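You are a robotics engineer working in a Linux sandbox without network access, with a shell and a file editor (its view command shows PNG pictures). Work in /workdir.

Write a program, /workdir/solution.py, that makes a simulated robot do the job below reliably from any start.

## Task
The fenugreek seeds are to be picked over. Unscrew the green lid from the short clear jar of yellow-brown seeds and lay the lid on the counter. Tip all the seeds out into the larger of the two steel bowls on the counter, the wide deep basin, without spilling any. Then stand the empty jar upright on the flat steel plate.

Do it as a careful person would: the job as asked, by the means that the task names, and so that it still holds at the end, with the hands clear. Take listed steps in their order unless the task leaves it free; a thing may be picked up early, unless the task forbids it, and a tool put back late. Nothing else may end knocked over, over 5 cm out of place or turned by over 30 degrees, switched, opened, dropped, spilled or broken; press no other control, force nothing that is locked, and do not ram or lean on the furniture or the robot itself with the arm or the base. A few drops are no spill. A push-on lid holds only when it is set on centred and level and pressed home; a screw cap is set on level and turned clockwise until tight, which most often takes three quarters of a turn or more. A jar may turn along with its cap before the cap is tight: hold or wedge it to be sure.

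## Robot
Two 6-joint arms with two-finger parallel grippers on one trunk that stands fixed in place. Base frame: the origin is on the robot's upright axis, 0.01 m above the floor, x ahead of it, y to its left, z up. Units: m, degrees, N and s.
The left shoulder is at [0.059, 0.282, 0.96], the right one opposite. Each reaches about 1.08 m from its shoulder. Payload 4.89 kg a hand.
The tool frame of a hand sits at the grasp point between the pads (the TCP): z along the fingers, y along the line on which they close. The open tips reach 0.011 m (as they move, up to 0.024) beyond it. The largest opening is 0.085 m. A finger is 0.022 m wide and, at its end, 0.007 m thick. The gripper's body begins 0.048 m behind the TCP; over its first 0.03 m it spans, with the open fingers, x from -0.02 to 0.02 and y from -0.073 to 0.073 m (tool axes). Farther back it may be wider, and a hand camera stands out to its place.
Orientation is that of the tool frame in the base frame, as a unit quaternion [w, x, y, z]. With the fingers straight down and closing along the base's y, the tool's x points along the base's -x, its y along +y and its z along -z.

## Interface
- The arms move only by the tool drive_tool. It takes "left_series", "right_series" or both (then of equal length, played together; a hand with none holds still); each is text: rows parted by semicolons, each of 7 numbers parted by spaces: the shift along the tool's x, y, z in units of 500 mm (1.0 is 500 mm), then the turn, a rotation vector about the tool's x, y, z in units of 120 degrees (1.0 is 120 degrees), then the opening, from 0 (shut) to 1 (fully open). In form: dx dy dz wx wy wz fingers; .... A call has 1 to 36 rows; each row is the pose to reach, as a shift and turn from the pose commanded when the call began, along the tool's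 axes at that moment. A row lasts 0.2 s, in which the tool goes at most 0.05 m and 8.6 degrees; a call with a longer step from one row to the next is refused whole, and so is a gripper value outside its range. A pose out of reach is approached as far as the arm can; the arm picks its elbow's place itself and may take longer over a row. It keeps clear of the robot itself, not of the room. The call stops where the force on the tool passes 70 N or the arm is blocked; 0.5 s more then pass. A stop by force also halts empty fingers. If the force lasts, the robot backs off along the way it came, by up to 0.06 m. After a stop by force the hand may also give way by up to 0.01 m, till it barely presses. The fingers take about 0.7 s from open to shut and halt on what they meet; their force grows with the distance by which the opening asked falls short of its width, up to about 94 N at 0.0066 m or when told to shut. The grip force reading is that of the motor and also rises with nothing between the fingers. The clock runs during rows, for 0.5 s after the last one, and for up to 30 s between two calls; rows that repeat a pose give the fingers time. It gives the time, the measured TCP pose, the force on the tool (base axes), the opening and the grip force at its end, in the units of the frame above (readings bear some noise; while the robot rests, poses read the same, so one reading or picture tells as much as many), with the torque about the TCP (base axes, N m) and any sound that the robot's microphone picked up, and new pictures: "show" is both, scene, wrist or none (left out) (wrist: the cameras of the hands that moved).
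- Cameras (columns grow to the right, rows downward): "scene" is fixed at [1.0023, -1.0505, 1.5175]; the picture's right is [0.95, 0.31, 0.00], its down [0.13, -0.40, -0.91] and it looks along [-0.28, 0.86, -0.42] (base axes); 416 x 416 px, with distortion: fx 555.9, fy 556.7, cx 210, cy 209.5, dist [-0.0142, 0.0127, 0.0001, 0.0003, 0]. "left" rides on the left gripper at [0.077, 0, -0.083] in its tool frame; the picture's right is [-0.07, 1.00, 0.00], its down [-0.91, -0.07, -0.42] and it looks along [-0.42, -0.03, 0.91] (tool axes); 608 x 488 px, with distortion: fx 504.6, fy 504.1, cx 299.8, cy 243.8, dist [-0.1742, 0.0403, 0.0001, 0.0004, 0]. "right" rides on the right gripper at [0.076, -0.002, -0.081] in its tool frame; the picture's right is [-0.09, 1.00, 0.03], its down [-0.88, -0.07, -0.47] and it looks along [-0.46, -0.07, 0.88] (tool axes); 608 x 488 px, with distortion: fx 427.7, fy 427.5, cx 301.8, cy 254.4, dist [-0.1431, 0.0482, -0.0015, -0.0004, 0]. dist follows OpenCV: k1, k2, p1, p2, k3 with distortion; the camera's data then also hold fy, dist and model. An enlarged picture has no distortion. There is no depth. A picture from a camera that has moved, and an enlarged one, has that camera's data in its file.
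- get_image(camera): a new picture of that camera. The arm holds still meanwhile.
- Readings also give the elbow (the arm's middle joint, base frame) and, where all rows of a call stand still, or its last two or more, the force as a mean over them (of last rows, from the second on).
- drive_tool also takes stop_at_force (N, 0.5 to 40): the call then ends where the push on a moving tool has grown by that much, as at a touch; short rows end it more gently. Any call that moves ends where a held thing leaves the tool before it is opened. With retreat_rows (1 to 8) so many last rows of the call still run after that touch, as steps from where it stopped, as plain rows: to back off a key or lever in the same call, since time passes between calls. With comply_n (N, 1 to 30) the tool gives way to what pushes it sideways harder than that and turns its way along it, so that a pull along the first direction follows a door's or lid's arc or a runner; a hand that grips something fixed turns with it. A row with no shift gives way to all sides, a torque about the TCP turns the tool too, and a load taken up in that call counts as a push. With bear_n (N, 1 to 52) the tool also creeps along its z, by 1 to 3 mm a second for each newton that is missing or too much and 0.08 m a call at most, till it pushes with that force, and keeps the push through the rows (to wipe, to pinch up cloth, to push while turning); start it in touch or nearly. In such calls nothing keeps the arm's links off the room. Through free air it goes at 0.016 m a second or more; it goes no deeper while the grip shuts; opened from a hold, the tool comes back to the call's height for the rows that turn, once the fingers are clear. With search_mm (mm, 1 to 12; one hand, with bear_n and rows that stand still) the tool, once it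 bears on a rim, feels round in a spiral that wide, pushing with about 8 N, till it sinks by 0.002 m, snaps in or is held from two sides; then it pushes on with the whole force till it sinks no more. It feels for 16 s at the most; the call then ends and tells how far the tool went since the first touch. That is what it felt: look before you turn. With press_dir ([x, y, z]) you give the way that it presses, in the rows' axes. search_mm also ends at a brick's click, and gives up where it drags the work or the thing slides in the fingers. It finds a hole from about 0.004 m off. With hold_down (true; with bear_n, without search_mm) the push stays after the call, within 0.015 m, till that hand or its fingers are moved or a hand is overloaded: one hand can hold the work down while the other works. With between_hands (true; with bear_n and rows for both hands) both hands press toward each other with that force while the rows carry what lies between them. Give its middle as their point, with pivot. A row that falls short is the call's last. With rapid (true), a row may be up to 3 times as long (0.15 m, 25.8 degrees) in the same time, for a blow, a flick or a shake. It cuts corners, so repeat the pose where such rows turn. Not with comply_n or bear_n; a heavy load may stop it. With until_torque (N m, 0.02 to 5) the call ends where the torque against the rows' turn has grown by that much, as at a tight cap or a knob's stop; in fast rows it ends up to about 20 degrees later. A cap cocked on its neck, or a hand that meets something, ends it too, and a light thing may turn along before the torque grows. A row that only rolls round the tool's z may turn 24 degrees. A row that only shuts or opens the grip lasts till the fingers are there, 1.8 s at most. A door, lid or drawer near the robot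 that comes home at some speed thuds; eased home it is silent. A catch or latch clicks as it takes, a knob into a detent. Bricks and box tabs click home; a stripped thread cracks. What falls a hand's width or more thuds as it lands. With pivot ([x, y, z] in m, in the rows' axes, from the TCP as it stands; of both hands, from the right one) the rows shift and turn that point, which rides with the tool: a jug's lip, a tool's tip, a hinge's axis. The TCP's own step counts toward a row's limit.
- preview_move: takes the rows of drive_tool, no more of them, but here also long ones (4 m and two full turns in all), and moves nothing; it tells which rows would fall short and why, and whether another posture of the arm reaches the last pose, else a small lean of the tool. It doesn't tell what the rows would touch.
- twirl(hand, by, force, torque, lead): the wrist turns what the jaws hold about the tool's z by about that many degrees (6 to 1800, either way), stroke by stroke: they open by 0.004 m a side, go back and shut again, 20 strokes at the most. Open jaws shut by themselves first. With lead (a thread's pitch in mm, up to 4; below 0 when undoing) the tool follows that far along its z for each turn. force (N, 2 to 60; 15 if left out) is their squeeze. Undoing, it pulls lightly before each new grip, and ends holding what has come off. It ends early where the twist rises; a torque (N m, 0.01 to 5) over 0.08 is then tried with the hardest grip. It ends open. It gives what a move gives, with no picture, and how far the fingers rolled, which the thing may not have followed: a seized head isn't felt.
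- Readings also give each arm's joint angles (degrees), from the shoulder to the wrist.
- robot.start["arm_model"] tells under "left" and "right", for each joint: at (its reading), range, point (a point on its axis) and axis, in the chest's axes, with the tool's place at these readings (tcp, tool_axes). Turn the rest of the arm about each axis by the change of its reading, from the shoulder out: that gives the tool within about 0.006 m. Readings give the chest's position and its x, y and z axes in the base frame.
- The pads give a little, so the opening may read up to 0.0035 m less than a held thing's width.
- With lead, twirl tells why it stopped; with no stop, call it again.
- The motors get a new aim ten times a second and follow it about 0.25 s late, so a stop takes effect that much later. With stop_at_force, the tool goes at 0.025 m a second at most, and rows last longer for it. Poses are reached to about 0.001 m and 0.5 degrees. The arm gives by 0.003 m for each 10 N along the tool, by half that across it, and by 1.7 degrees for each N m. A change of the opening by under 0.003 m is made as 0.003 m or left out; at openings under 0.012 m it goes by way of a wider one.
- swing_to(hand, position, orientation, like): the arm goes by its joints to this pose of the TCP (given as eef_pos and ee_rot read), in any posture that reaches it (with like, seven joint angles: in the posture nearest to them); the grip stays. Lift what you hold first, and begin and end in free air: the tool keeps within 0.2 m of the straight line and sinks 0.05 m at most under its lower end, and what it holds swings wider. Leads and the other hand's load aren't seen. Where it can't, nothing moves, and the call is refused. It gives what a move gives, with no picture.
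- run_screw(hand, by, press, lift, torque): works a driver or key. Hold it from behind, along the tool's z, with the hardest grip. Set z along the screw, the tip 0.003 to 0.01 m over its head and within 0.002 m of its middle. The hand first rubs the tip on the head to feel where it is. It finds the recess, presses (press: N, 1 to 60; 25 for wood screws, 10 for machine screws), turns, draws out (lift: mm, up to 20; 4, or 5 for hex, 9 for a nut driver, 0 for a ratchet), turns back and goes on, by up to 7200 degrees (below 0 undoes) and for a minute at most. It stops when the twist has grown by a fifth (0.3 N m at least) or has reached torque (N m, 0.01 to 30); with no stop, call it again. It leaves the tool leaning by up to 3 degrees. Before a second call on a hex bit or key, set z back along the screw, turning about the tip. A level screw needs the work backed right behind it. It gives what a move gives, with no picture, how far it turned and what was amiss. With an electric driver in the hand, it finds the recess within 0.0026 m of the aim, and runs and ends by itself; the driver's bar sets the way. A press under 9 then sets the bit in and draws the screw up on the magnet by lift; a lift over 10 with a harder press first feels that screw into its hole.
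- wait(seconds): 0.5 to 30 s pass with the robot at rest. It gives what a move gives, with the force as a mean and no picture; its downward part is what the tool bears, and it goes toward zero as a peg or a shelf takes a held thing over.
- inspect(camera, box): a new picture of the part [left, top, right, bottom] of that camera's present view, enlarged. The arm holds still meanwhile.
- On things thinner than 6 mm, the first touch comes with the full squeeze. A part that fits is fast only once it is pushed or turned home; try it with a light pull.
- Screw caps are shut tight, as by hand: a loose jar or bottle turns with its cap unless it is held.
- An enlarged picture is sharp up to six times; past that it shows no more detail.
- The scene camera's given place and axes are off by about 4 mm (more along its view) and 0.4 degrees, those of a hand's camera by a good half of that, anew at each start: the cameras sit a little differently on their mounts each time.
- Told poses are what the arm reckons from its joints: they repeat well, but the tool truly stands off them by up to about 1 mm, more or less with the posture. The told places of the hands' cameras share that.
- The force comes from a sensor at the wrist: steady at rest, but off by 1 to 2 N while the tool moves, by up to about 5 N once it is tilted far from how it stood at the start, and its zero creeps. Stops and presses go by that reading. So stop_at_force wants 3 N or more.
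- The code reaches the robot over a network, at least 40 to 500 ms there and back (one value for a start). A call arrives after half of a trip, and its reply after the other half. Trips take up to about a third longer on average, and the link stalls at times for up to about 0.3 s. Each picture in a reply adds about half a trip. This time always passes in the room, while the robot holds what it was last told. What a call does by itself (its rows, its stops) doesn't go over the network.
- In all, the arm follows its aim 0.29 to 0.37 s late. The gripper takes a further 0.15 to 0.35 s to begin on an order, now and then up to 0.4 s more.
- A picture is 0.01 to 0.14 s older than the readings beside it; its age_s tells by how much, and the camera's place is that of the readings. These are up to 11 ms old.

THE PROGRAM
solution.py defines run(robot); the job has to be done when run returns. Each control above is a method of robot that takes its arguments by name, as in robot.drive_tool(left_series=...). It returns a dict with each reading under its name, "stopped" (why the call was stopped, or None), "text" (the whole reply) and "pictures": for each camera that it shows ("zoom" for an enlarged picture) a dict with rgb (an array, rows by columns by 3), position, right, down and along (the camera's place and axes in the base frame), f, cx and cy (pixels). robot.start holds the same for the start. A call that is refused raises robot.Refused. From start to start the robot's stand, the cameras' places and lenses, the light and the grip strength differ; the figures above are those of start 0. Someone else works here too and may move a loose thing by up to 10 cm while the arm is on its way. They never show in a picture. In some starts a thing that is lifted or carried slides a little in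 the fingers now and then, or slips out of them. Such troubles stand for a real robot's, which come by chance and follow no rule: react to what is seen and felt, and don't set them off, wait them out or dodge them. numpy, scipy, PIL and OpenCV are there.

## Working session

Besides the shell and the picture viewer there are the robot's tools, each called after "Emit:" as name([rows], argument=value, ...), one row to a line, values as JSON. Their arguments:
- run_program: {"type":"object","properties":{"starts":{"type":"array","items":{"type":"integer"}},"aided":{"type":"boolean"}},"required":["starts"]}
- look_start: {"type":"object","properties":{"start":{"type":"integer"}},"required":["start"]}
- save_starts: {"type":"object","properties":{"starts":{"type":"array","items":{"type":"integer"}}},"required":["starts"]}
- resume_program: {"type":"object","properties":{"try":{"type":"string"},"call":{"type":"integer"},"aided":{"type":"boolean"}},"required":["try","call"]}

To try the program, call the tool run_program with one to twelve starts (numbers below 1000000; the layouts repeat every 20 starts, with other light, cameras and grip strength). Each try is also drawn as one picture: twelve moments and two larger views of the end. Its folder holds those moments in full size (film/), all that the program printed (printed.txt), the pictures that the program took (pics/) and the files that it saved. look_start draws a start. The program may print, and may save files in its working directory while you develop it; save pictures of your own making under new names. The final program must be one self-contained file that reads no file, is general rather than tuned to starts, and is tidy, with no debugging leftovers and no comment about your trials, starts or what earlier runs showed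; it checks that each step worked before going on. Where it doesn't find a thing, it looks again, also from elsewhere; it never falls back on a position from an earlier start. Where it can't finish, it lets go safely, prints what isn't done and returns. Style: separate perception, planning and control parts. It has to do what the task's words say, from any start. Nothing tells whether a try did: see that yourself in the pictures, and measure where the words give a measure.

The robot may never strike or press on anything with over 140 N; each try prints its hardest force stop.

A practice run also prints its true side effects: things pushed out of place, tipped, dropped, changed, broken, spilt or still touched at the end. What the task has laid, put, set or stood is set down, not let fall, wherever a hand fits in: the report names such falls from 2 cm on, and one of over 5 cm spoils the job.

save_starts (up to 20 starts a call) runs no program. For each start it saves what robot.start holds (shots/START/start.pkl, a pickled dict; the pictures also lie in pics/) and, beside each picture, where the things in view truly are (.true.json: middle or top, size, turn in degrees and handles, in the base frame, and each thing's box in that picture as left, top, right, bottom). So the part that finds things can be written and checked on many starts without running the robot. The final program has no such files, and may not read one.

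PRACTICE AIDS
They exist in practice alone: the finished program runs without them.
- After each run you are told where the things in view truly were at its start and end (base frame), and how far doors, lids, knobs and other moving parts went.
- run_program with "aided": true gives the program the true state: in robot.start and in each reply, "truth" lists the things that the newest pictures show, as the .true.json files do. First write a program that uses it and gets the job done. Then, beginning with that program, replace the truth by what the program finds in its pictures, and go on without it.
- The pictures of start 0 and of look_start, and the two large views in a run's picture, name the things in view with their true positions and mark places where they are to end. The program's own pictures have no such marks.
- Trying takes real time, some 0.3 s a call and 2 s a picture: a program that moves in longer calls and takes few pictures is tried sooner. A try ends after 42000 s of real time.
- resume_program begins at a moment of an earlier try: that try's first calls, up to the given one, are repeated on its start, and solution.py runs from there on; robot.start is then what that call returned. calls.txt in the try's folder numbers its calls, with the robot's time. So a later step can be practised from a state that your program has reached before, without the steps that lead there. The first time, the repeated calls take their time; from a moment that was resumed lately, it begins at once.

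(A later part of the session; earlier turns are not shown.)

View /workdir/dev/ov_scene0.png

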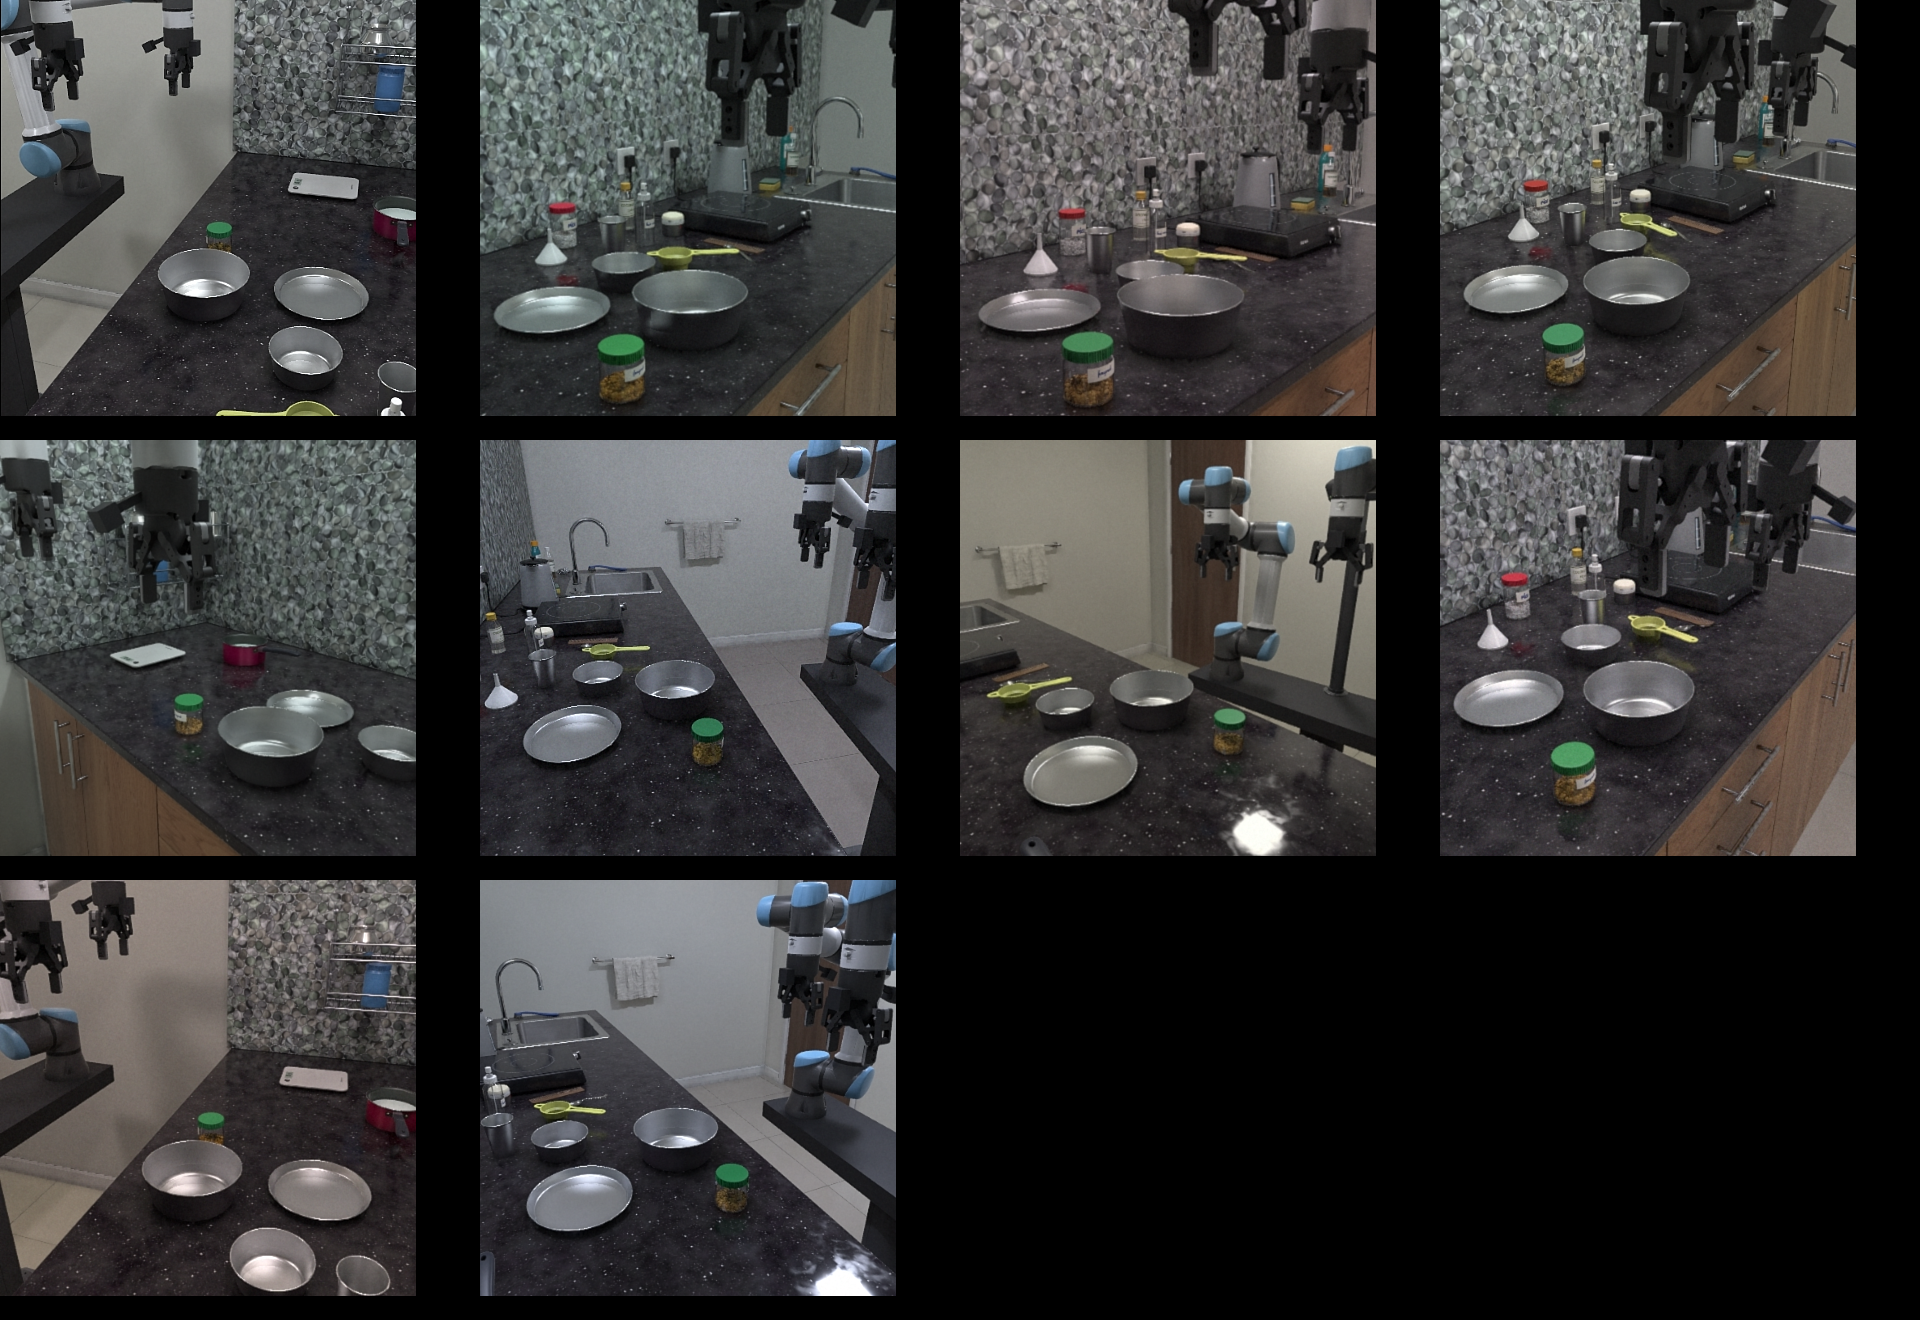

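View /workdir/dev/ov_scene1.png

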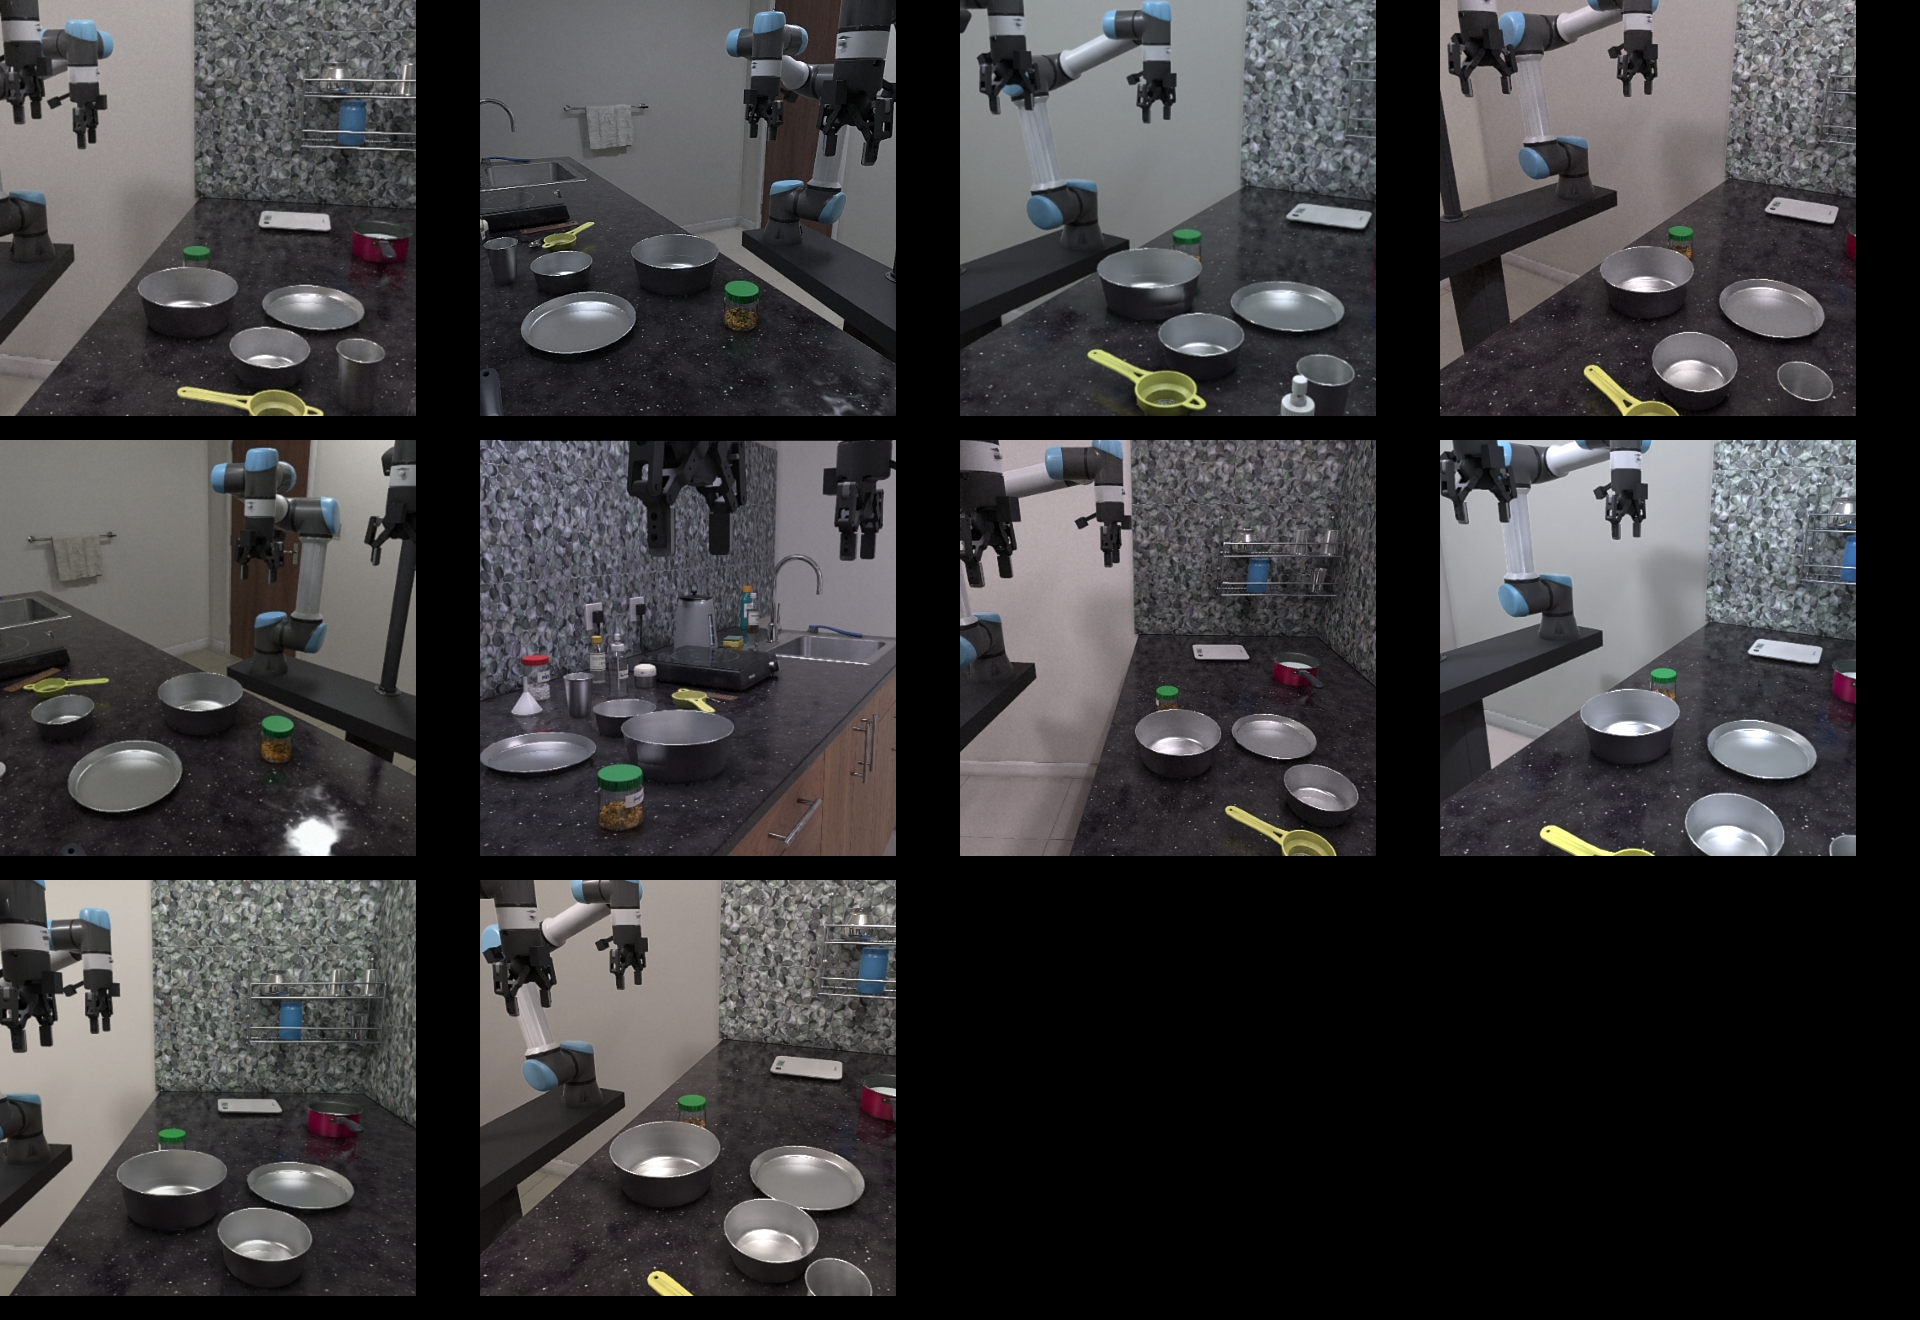

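View /workdir/dev/ov_right0.png

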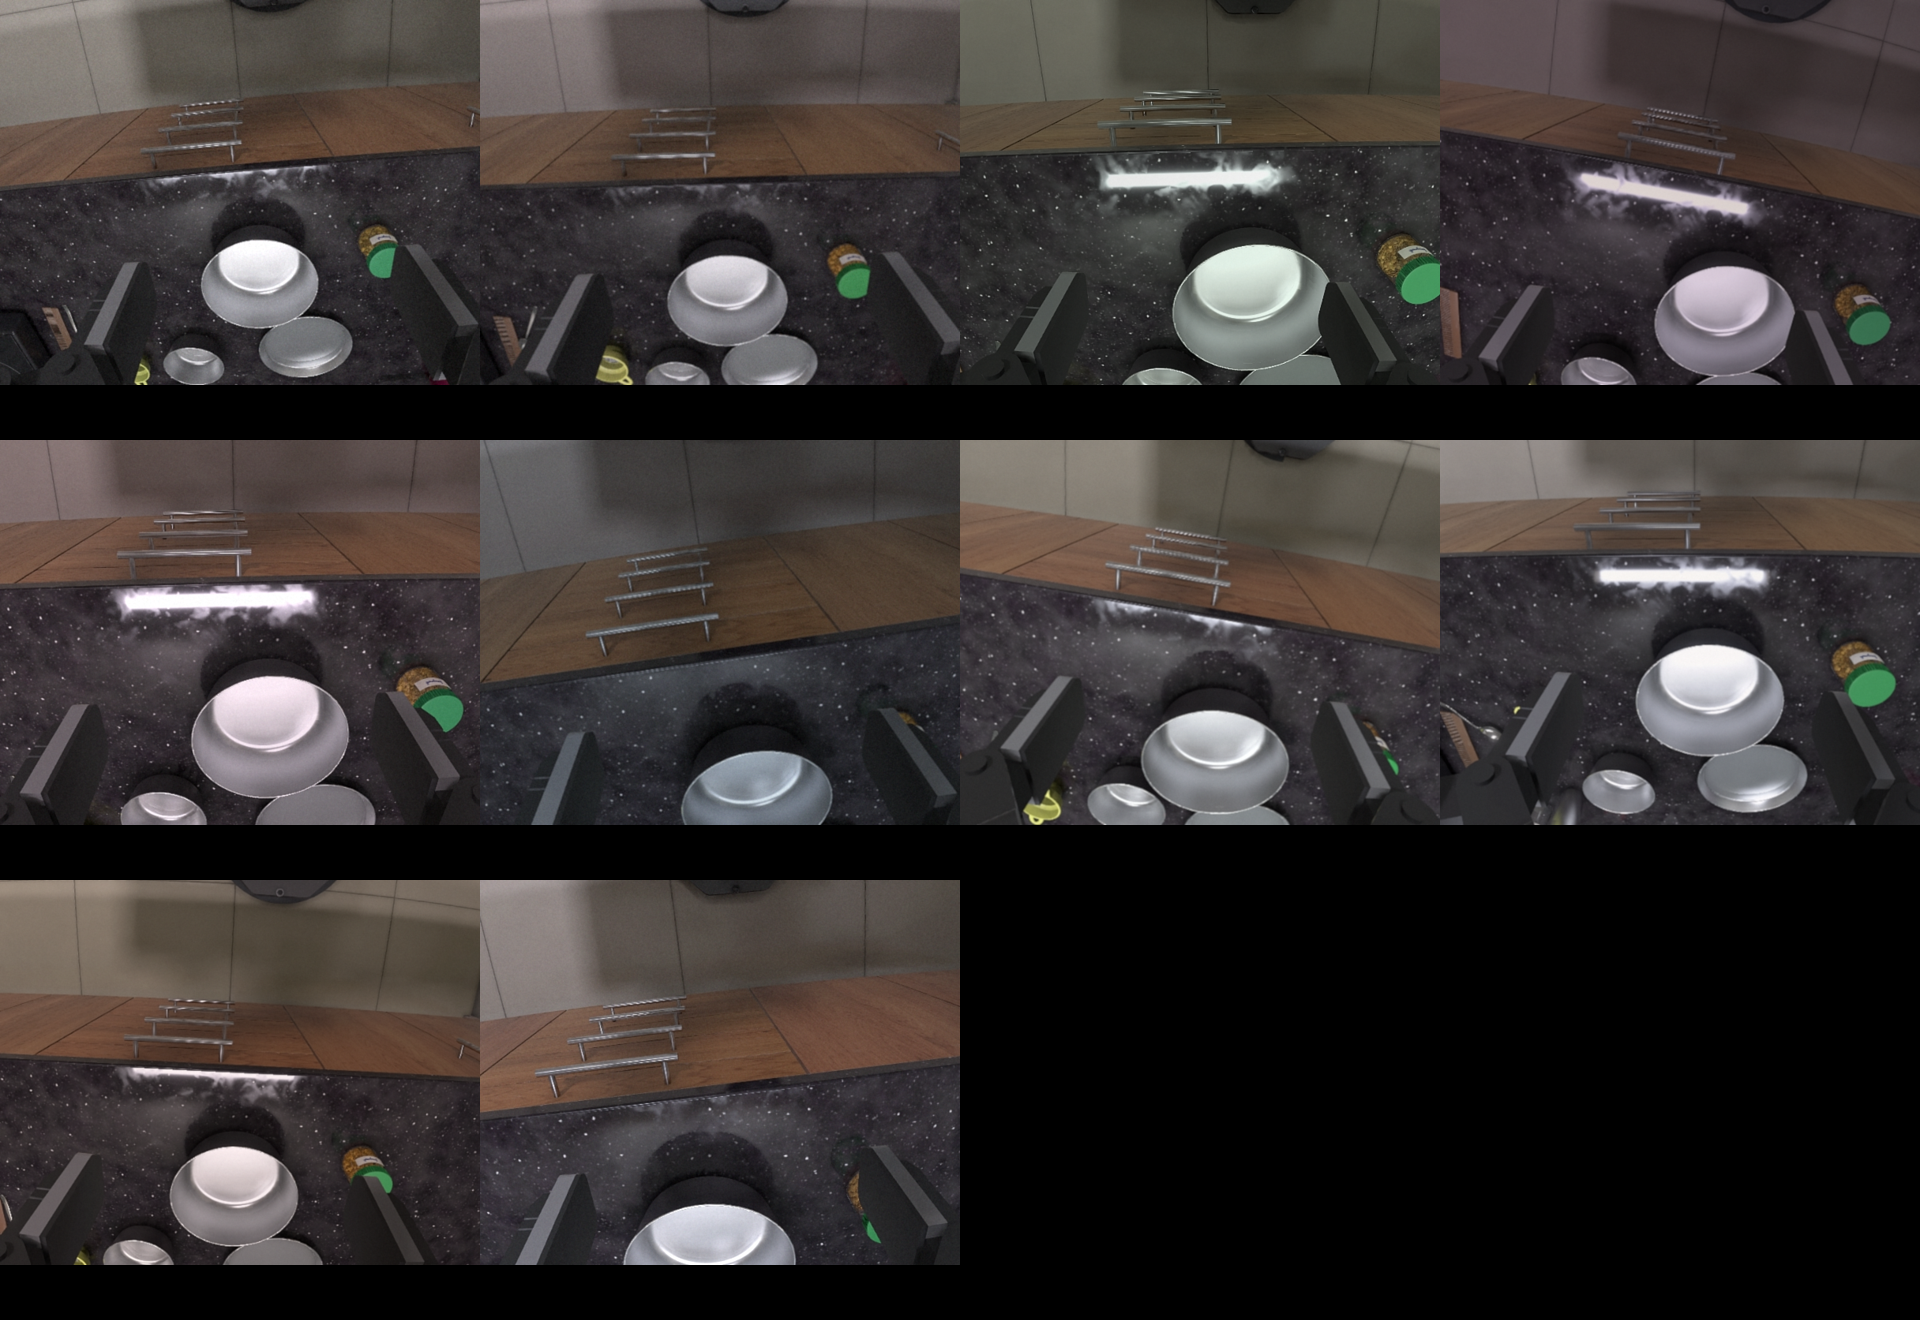

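```bash
cd /workdir; cat > dev/lib0.py <<'E'
import pickle
import numpy as np
import cv2
from scipy.spatial.transform import Rotation as Rot
UP = np.array([0., 0., 1.])

def unit(v):
    v = np.asarray(v, float); return v / np.linalg.norm(v)
def turn(axis, deg):
    return Rot.from_rotvec(unit(axis) * np.radians(deg)).as_matrix()
def from_quat(q):
    return Rot.from_quat([q[1], q[2], q[3], q[0]]).as_matrix()
def to_quat(R):
    x, y, z, w = Rot.from_matrix(R).as_quat(); return [float(w), float(x), float(y), float(z)]
def rotvec(R):
    return np.degrees(Rot.from_matrix(R).as_rotvec())
def aim(az, pitch, roll=0.):
    """tool pointing at azimuth az, pitched down; camera on top at roll 0"""
    base = np.array([[0, 0, 1.], [0, -1, 0], [1, 0, 0]])
    return turn(UP, az) @ turn([0, 1, 0], pitch) @ base @ turn(UP, roll)

class Arm:
    J = [0, 1, 3, 4, 5, 6]
    def __init__(s, start, side):
        m = start['arm_model'][side]
        C = np.array(start['chest axes']).T; c = np.array(start['chest position'])
        s.at = np.array(m['at'])[s.J]; s.rng = np.array(m['range'])[s.J]
        s.pt = np.array(m['point'])[s.J] @ C.T + c
        s.ax = np.array(m['axis'])[s.J] @ C.T
        s.tcp = C @ m['tcp'] + c
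        s.R = C @ np.array(m['tool_axes']).T
    def fk(s, q):
        R = np.eye(3); t = np.zeros(3); P = []; A = []
        for i in range(6):
            p = R @ s.pt[i] + t; a = R @ s.ax[i]; P.append(p); A.append(a)
            D = cv2.Rodrigues(a * np.radians(q[i] - s.at[i]))[0]
            R = D @ R; t = D @ (t - p) + p
        return R @ s.tcp + t, R @ s.R, np.array(P), np.array(A)
    def ik(s, p, R, q0):
        q = np.array(q0, float)
        for _ in range(80):
            pp, RR, P, A = s.fk(q)
            e = np.r_[p - pp, 0.3 * cv2.Rodrigues(R @ RR.T)[0].ravel()]
            if np.linalg.norm(e) < 2e-4: return q, True
            Jm = np.r_[np.cross(A, pp - P).T, 0.3 * A.T]
            d = np.degrees(Jm.T @ np.linalg.solve(Jm @ Jm.T + 1e-4 * np.eye(6), e))
            d *= min(1, 20 / np.abs(d).max())
            q = np.clip(q + d, s.rng[:, 0], s.rng[:, 1])
        return q, False

class Ctl:
    def __init__(s, robot):
        s.robot = robot; s.r = robot.start
        s.open = {h: min(1., s.r[h + '_gripper_width'] / 0.085) for h in ('left', 'right')}
    def pose(s, h):
        return np.array(s.r[h + '_eef_pos']), from_quat(s.r[h + '_ee_rot'])
    def log(s, tag, h):
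        r = s.r
        print(tag, 't', r['time_s'], h, r[h + '_eef_pos'], 'F', r[h + '_force'], 'T', r[h + '_ft_torque'], 'w', r[h + '_gripper_width'], r[h + '_gripper_force'], 'q', r[h + '_joint angles'], 'stop', r['stopped'], [l for l in r['text'].split('\n') if not l.startswith(('left_', 'right_', 'chest', 'time_s','truth'))])
    def path(s, h, poses, step=0.04, ang=8., grip=None, tag='', **kw):
        if grip is not None: s.open[h] = float(np.clip(grip / 0.085, 0, 1))
        p, R = s.pose(h); rows = []
        for p1, R1 in poses:
            rv = rotvec(R.T @ R1)
            n = max(1, int(np.ceil(max(np.linalg.norm(p1 - p) / step, np.linalg.norm(rv) / ang))))
            for k in range(1, n + 1):
                rows.append((p + (p1 - p) * k / n, R @ Rot.from_rotvec(np.radians(rv) * k / n).as_matrix()))
            p, R = p1, R1
        show = kw.pop('show', None)
        for i in range(0, len(rows), 36):
            p0, R0 = s.pose(h)
            txt = ';'.join(' '.join('%.5f' % v for v in np.r_[R0.T @ (p - p0) / 0.5, rotvec(R0.T @ R) / 120, s.open[h]]) for p, R in rows[i:i + 36])
            k2 = dict(kw)
            if show and i + 36 >= len(rows): k2['show'] = show
            s.r = s.robot.drive_tool(**{h + '_series': txt}, **k2)
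            if s.r['stopped']: break
        s.log(tag, h)
        return s.r
    def go(s, h, p, R=None, **kw):
        return s.path(h, [(np.array(p, float), s.pose(h)[1] if R is None else R)], **kw)
    def grip(s, h, w, **kw):
        s.open[h] = float(np.clip(w / 0.085, 0, 1))
        s.r = s.robot.drive_tool(**{h + '_series': '0 0 0 0 0 0 %.4f' % s.open[h]}, **kw); s.log('grip', h); return s.r
    def swing(s, h, p, R, q):
        s.r = s.robot.swing_to(hand=h, position=[float(v) for v in p], orientation=to_quat(R), like=[float(v) for v in np.insert(q, 2, 0)]); s.log('swing', h); return s.r
def truth(r):
    t = r['truth']
    return {x['name']: x for x in (t['things'] if isinstance(t, dict) else t)}
E
cat > dev/k1.py <<'E'
exec(open('dev/lib0.py').read())
import json
np.set_printoptions(precision=3,suppress=True)
for s in [0,6,11]:
    d=pickle.load(open(f'shots/{s}/start.pkl','rb'))
    T={}
    for c in ['scene','left','right']:
        for t in json.load(open(f'shots/{s}/pics/000_{c}.true.json'))['things']: T[t['name']]=t
    A=Arm(d,'left'); B=Arm(d,'right')
    j=np.array(T['fenugreek jar']['centre']); z0=T['fenugreek jar']['foot_top_z'][0]
    for az in [0,-20,-40,-60]:
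        for seed in ([20,20,100,10,-90,0],[20,40,100,190,90,170]):
            q,ok=A.ik(np.r_[j[:2],z0+.03],aim(az,18),seed)
            P=A.fk(q)[2]
            print(s,az,ok,q,'w1',P[3]-[0,0,z0],'w2',P[4]-[0,0,z0])
    for az in [0,-45,-90,180,90]:
        q,ok=B.ik(np.r_[j[:2],z0+.07],aim(az,90),B.at); print(' R',az,ok,q)
E
python3 dev/k1.py
```

```text
0 0 True [  25.582   33.127  104.416   27.73  -114.262    8.426] w1 [0.505 0.199 0.199] w2 [0.45  0.084 0.199]
0 0 False [ 25.578  52.366 113.977 236.547 114.248 175.   ] w1 [0.444 0.228 0.011] w2 [0.389 0.114 0.011]
0 -20 True [ 15.42   29.183 111.519  32.645 -85.659  -1.407] w1 [0.497 0.292 0.2  ] w2 [0.464 0.169 0.2  ]
0 -20 False [ 15.417  51.454 119.57  242.978  85.646 175.   ] w1 [0.438 0.308 0.01 ] w2 [0.404 0.186 0.01 ]
0 -40 True [  5.289  30.232 110.067  28.732 -57.22  -12.074] w1 [0.522 0.37  0.198] w2 [0.51  0.244 0.198]
0 -40 True [  5.28   51.073 120.07  239.581  57.205 167.925] w1 [0.449 0.377 0.012] w2 [0.437 0.25  0.012]
0 -60 True [ -1.525  37.177  99.112  12.015 -33.29  -29.658] w1 [0.588 0.427 0.187] w2 [0.591 0.3   0.187]
0 -60 True [ -1.517  50.216 116.743 222.697  33.285 150.341] w1 [0.475 0.424 0.022] w2 [0.478 0.297 0.022]
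 R 0 True [  31.523   45.13    62.681  107.81    89.996 -148.486]
 R -45 True [  31.523   45.121   62.697  107.817   89.996 -103.487]
 R -90 True [ 31.526  45.115  62.707 107.822  89.996 -58.484]
 R 180 True [ 31.534  45.125  62.689 107.813  89.996  31.524]
 R 90 True [ 31.531  45.127  62.685 107.814  89.996 121.521]
6 0 True [  29.725   33.137   82.138    4.767 -118.153   10.018] w1 [0.566 0.123 0.198] w2 [0.503 0.013 0.198]
6 0 False [ 29.724  41.892 101.653 213.039 118.154 175.   ] w1 [0.505 0.158 0.011] w2 [0.442 0.047 0.011]
6 -20 True [ 21.415  27.605  90.831  10.44  -91.364   0.447] w1 [0.562 0.216 0.2  ] w2 [0.515 0.097 0.2  ]
6 -20 False [ 21.414  39.135 108.198 219.329  91.365 175.   ] w1 [0.504 0.238 0.01 ] w2 [0.458 0.12  0.01 ]
6 -40 True [ 12.644  27.784  90.749   8.451 -64.104  -9.072] w1 [0.588 0.294 0.199] w2 [0.56  0.17  0.199]
6 -40 True [ 12.643  38.531 109.246 217.689  64.104 170.927] w1 [0.521 0.309 0.011] w2 [0.493 0.185 0.011]
6 -60 True [  6.038  34.265  81.252  -3.379 -39.74  -23.008] w1 [0.649 0.35  0.192] w2 [0.636 0.224 0.192]
6 -60 True [  6.038  39.56  105.269 205.935  39.753 157.007] w1 [0.553 0.361 0.017] w2 [0.54  0.234 0.017]
 R 0 False [ 25.156  41.494  50.901  92.393  89.995 175.   ]
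 R -45 True [  25.168   41.48    50.928   92.409   90.005 -109.849]
 R -90 True [ 25.171  41.478  50.935  92.415  90.005 -64.846]
 R 180 True [25.17  41.523 50.851 92.371 90.005 25.153]
 R 90 True [ 25.163  41.51   50.876  92.384  90.005 115.145]
11 0 True [  13.724   11.807  119.789   23.106 -103.047    4.324] w1 [0.428 0.323 0.2  ] w2 [0.398 0.199 0.2  ]
11 0 False [ 13.724  34.422 134.337 240.269 103.056 175.   ] w1 [0.366 0.338 0.01 ] w2 [0.336 0.215 0.01 ]
11 -20 True [  0.015   8.672 123.805  23.413 -71.039  -6.401] w1 [0.413 0.413 0.199] w2 [0.413 0.286 0.199]
11 -20 True [  0.015  33.422 138.705 243.058  71.052 173.597] w1 [0.348 0.413 0.01 ] w2 [0.348 0.286 0.01 ]
11 -40 True [-11.26   13.222 119.127  14.919 -42.116 -21.057] w1 [0.441 0.489 0.194] w2 [0.466 0.364 0.194]
11 -40 True [-11.258  32.488 137.752 232.818  42.132 158.956] w1 [0.351 0.471 0.016] w2 [0.375 0.346 0.016]
11 -60 True [-16.691  26.506 105.344 -12.806 -22.253 -52.537] w1 [0.524 0.552 0.163] w2 [0.56  0.43  0.163]
11 -60 True [-16.687  27.757 134.332 197.446  22.27  127.479] w1 [0.367 0.505 0.047] w2 [0.404 0.383 0.047]
 R 0 False [ 40.084  49.386  41.869  91.26   89.986 175.   ]
 R -45 True [ 40.093  49.385  41.869  91.255  89.999 -94.923]
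 R -90 True [ 40.093  49.378  41.881  91.261  89.999 -49.923]
 R 180 True [40.097 49.371 41.896 91.269 89.999 40.081]
 R 90 True [ 40.098  49.384  41.873  91.259  89.999 130.082]
```

```bash
cd /workdir; cat > dev/e1.py <<'E'
def run(robot):
    np.set_printoptions(precision=4,suppress=True)
    c=Ctl(robot); T=truth(robot.start); print(robot.start['truth'])
    A=Arm(robot.start,'left')
    j=np.array(T['fenugreek jar']['centre']); z0=T['fenugreek jar']['foot_top_z'][0]
    top=T['jar lid']['foot_top_z'][1]
    R=aim(-25,18); g=np.r_[j[:2],z0+.03]
    back=-aim(-25,0)[:,2]
    p=g+back*0.13+UP*0.28
    q,ok=A.ik(p,R,[20,20,100,10,-90,0]); print(q,ok)
    c.swing('left',p,R,q)
    c.go('left',g+back*0.1+UP*0.03,R,show='both',tag='pre')
    robot.inspect(camera='left',box=[200,80,420,300])
    T=truth(c.r); j=np.array(T['fenugreek jar']['centre']); g=np.r_[j[:2],z0+.03]
    c.go('left',g,R,step=0.015,show='both',tag='at')
    c.grip('left',0.064); c.grip('left',0.058); c.grip('left',0.05,show='both')
    Rr=aim(-25,90)
    c.go('right',[j[0],j[1]-0.05,top+0.2],aim(-100,90))
    c.go('right',[j[0],j[1],top+0.1],Rr,show='both')
    c.go('right',[j[0],j[1],top+0.006],Rr,step=0.01,show='both')
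    c.grip('right',0.05,show='both')
    for a in (30,60,90,-30,-60,-90):
        print(a,robot.preview_move(right_series='0 0 0 0 0 %f 0.7'%(a/120))['text'])
    robot.inspect(camera='scene',box=[150,160,280,290])
E
cat dev/lib0.py dev/e1.py > solution.py
```

```text
(no output)
```

Emit:
run_program(starts=[0], aided=true)

```text
start 0: the program ran to its end; ended at 24 s after 18 calls; force stops 0; side effects: fenugreek jar is still touched; fenugreek jar/cap is still touched; picture: runs/002_start0/film.png
truly, at the start (base frame, m): fenugreek jar middle [0.65, 0.099, 0.862], turned -89.0 degrees; steel basin middle [0.68, -0.11, 0.865], turned -89.0 degrees; steel plate middle [0.917, -0.023, 0.837], turned -89.0 degrees; jar lid middle [0.65, 0.099, 0.891], turned -89.0 degrees
truly, at the end (base frame, m): fenugreek jar middle [0.651, 0.1, 0.862], turned -89.0 degrees; steel basin middle [0.68, -0.11, 0.865], turned -89.0 degrees; steel plate middle [0.917, -0.023, 0.837], turned -89.0 degrees; jar lid middle [0.651, 0.1, 0.891], turned -89.0 degrees
truly, parts that move: top drawer unit drawer slides from 0 (shut) to 452 (open) mm: 0 at the start, 0 to 0 on the way, 0 at the end; second drawer unit drawer slides from 0 (shut) to 452 (open) mm: 0 at the start, 0 to 0 on the way, 0 at the end
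 -5.8] stop None []
pre t 6.1 left [0.5587, 0.1413, 0.8881] F [0.2, 2.1, 2.1] T [0.03, 0.32, -0.2] w 0.0852 0.0 q [8.8, 15.2, 0.0, 128.0, 34.7, -74.4, -5.1] stop None ["left joints allow a turn about the tool's z of: [170.0, -180.0]"]
at t 8.6 left [0.65, 0.0988, 0.8569] F [0.1, 1.7, 1.6] T [0.02, 0.24, -0.16] w 0.0852 0.0 q [13.0, 29.1, 0.0, 111.7, 32.0, -78.9, -3.8] stop None ["left joints allow a turn about the tool's z of: [170.0, -170.0]"]
grip t 10.2 left [0.65, 0.099, 0.857] F [0.2, 1.3, 1.4] T [0.02, 0.22, -0.11] w 0.0644 0.2 q [12.9, 29.0, 0.0, 111.7, 32.0, -78.9, -3.8] stop None ["left joints allow a turn about the tool's z of: [170.0, -170.0]"]
grip t 11.5 left [0.6498, 0.099, 0.8571] F [0.2, 1.6, 1.5] T [0.01, 0.23, -0.15] w 0.0624 35.3 q [12.9, 29.0, 0.0, 111.8, 32.0, -78.9, -3.8] stop None ["left joints allow a turn about the tool's z of: [170.0, -170.0]"]
grip t 12.8 left [0.6498, 0.099, 0.8571] F [0.2, 1.4, 1.5] T [0.0, 0.21, -0.14] w 0.0624 90.0 q [12.9, 29.0, 0.0, 111.8, 32.0, -78.8, -3.8] stop None ["left joints allow a turn about the tool's z of: [170.0, -170.0]"]
 t 15.8 right [0.6502, 0.0497, 1.099] F [0.7, -0.1, 0.2] T [0.01, 0.08, 0.01] w 0.0852 0.1 q [28.3, 36.5, 0.0, 47.8, 84.2, 90.1, -51.6] stop None ["right joints allow a turn about the tool's z of: [220.0, -120.0]"]
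 t 18.4 right [0.6496, 0.0985, 0.9994] F [0.4, -1.2, 0.9] T [0.15, 0.06, 0.01] w 0.0852 0.2 q [31.5, 41.8, 0.0, 53.4, 95.2, 89.9, -123.5] stop None ["right joints allow a turn about the tool's z of: [290.0, -50.0]"]
 t 21.2 right [0.6503, 0.0991, 0.9051] F [-0.3, -0.9, 0.0] T [0.14, -0.04, 0.01] w 0.0852 0.1 q [31.5, 44.8, 0.0, 62.1, 106.9, 89.9, -123.5] stop None ["right joints allow a turn about the tool's z of: [290.0, -50.0]"]
grip t 23.0 right [0.6503, 0.0996, 0.9058] F [1.1, 0.7, 1.5] T [0.19, 0.03, 0.02] w 0.0608 86.9 q [31.5, 44.8, 0.0, 62.1, 107.0, 89.8, -123.6] stop None ["right joints allow a turn about the tool's z of: [290.0, -50.0]"]
30 every row is in reach
60 every row is in reach
90 every row is in reach
-30 every row is in reach
-60 right hand would fall short: row 1 (row 1: joint 6 at its end (1 is at the shoulder); short by 0.001 m and 8.0 degrees; no clear posture reaches the last pose from here; it does with the tool turned by [12.0, 9.0, 0.0] degrees about the base axes)
-90 right hand would fall short: row 1 (row 1: joint 6 at its end (1 is at the shoulder); short by 0.001 m and 38.0 degrees; another posture of the arm reaches the last pose)
```

```bash
cd /workdir; ls runs/002_start0 runs/002_start0/*/; head -c 1800 runs/002_start0/printed.txt; cat > dev/m.py <<'E'
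import sys,glob
from PIL import Image, ImageDraw
# usage: m.py out cols width files...
out,cols,W=sys.argv[1],int(sys.argv[2]),int(sys.argv[3]); fs=sys.argv[4:]
ims=[Image.open(f).convert('RGB') for f in fs]
ims=[im.resize((int(im.width*k),int(im.height*k)),Image.LANCZOS) for im in ims for k in [min(W/im.width,W*0.81/im.height)]]
H=max(i.height for i in ims)
M=Image.new('RGB',(W*cols,H*((len(ims)+cols-1)//cols)))
for i,im in enumerate(ims):
    ImageDraw.Draw(im).text((2,2),fs[i].replace('runs/','').replace('/pics',''),fill=(255,255,0))
    M.paste(im,(i%cols*W,i//cols*H))
M.save(out)
E
python3 dev/m.py dev/a.png 4 480 $(ls runs/002_start0/pics/*.png | grep -v 000_)
```

```text
runs/002_start0:
calls.txt
film
film.png
pics
printed.txt
solution.py

runs/002_start0/film/:
00_0s.png
01_6s.png
02_6s.png
03_9s.png
04_13s.png
05_13s.png
06_18s.png
07_18s.png
08_21s.png
09_23s.png
10_23s.png
11_24s.png

runs/002_start0/pics/:
000_left.json
000_left.png
000_right.json
000_right.png
000_scene.json
000_scene.png
002_left.json
002_left.png
002_scene.json
002_scene.png
003_zoom.json
003_zoom.png
004_left.json
004_left.png
004_scene.json
004_scene.png
007_left.json
007_left.png
007_scene.json
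007_scene.png
009_right.json
009_right.png
009_scene.json
009_scene.png
010_right.json
010_right.png
010_scene.json
010_scene.png
011_right.json
011_right.png
011_scene.json
011_scene.png
018_zoom.json
018_zoom.png
[{'name': 'fenugreek jar', 'centre': [0.65, 0.099, 0.862], 'size': [0.063, 0.063, 0.069], 'yaw': -89.0, 'tilt': 0, 'foot_top_z': [0.828, 0.896]}, {'name': 'steel basin', 'centre': [0.68, -0.11, 0.865], 'size': [0.189, 0.189, 0.075], 'yaw': -89.0, 'tilt': 0, 'foot_top_z': [0.828, 0.902]}, {'name': 'steel plate', 'centre': [0.917, -0.023, 0.837], 'size': [0.198, 0.198, 0.019], 'yaw': -89.0, 'tilt': 0, 'foot_top_z': [0.828, 0.846]}, {'name': 'jar lid', 'centre': [0.65, 0.099, 0.891], 'size': [0.061, 0.061, 0.015], 'yaw': -89.0, 'tilt': 0, 'foot_top_z': [0.884, 0.899]}]
[  7.2234  -9.5601 110.1277  -8.268  -73.1348  -5.6415] True
swing t 4.1 left [0.532, 0.1546, 1.1379] F [0.8, 2.0, 2.4] T [0.05, 0.37, -0.25] w 0.0852 0.1 q [7.0, -9.6, 0.0, 110.2, -8.1, -72.8, -5.8] stop None []
pre t 6.1 left [0.5587, 0.1413, 0.8881] F [0.2, 2.1, 2.1] T [0.03, 0.32, -0.2] w 0.0852 0.0 q [8.8, 15.2, 0.0, 128.0, 34.7, -74.4, -5.1] stop None ["left joints allow a turn about the tool's z of: [170.0, -180.0]"]
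at t 8.6 left [0.65, 0.0988, 0.8569] F [0.1, 1.7, 1.6] T [0.02, 0.24, -0.16] w 0.0852 0.0 q [13.0, 29.1, 0.0, 111.7, 32.0, -78.9, -3.8] stop None ["left joints allow a turn about the tool's z of: [170.0, -170.0]"]
grip t 10.2 left [0.65, 0.099, 0.857] F [0.2, 1.3, 1.4] T [0.02, 0.22, -0.11] w 0.0644 0.2 q [12.9, 29.0, 0.0, 111.7, 32.0, -78.9, -3.8] stop None ["left joints allow a turn about the tool's z of: [170.0, -170.0]"]
grip t 11.5 left [0.6498, 0.099, 0.8571] F [0.2, 1.6, 1.5] T [0.01, 0.23, -0.15] w 0.0624 35.3 q [12.9, 29.0, 0.0, 111.8, 32.0, -78.9, -3.8] stop None ["left joints allow a turn about the tool's z of: [170.0, -170.0]"]
grip t 12.8 left [0.6498, 0.099, 0.8571] F [0.2, 1.4, 1.5] T [0.0, 0.21, -0.14] w 0.0624 90.0 q [12.9, 29.0, 0.0, 111.8, 32.0, -78.8, -3.8] stop None [
```

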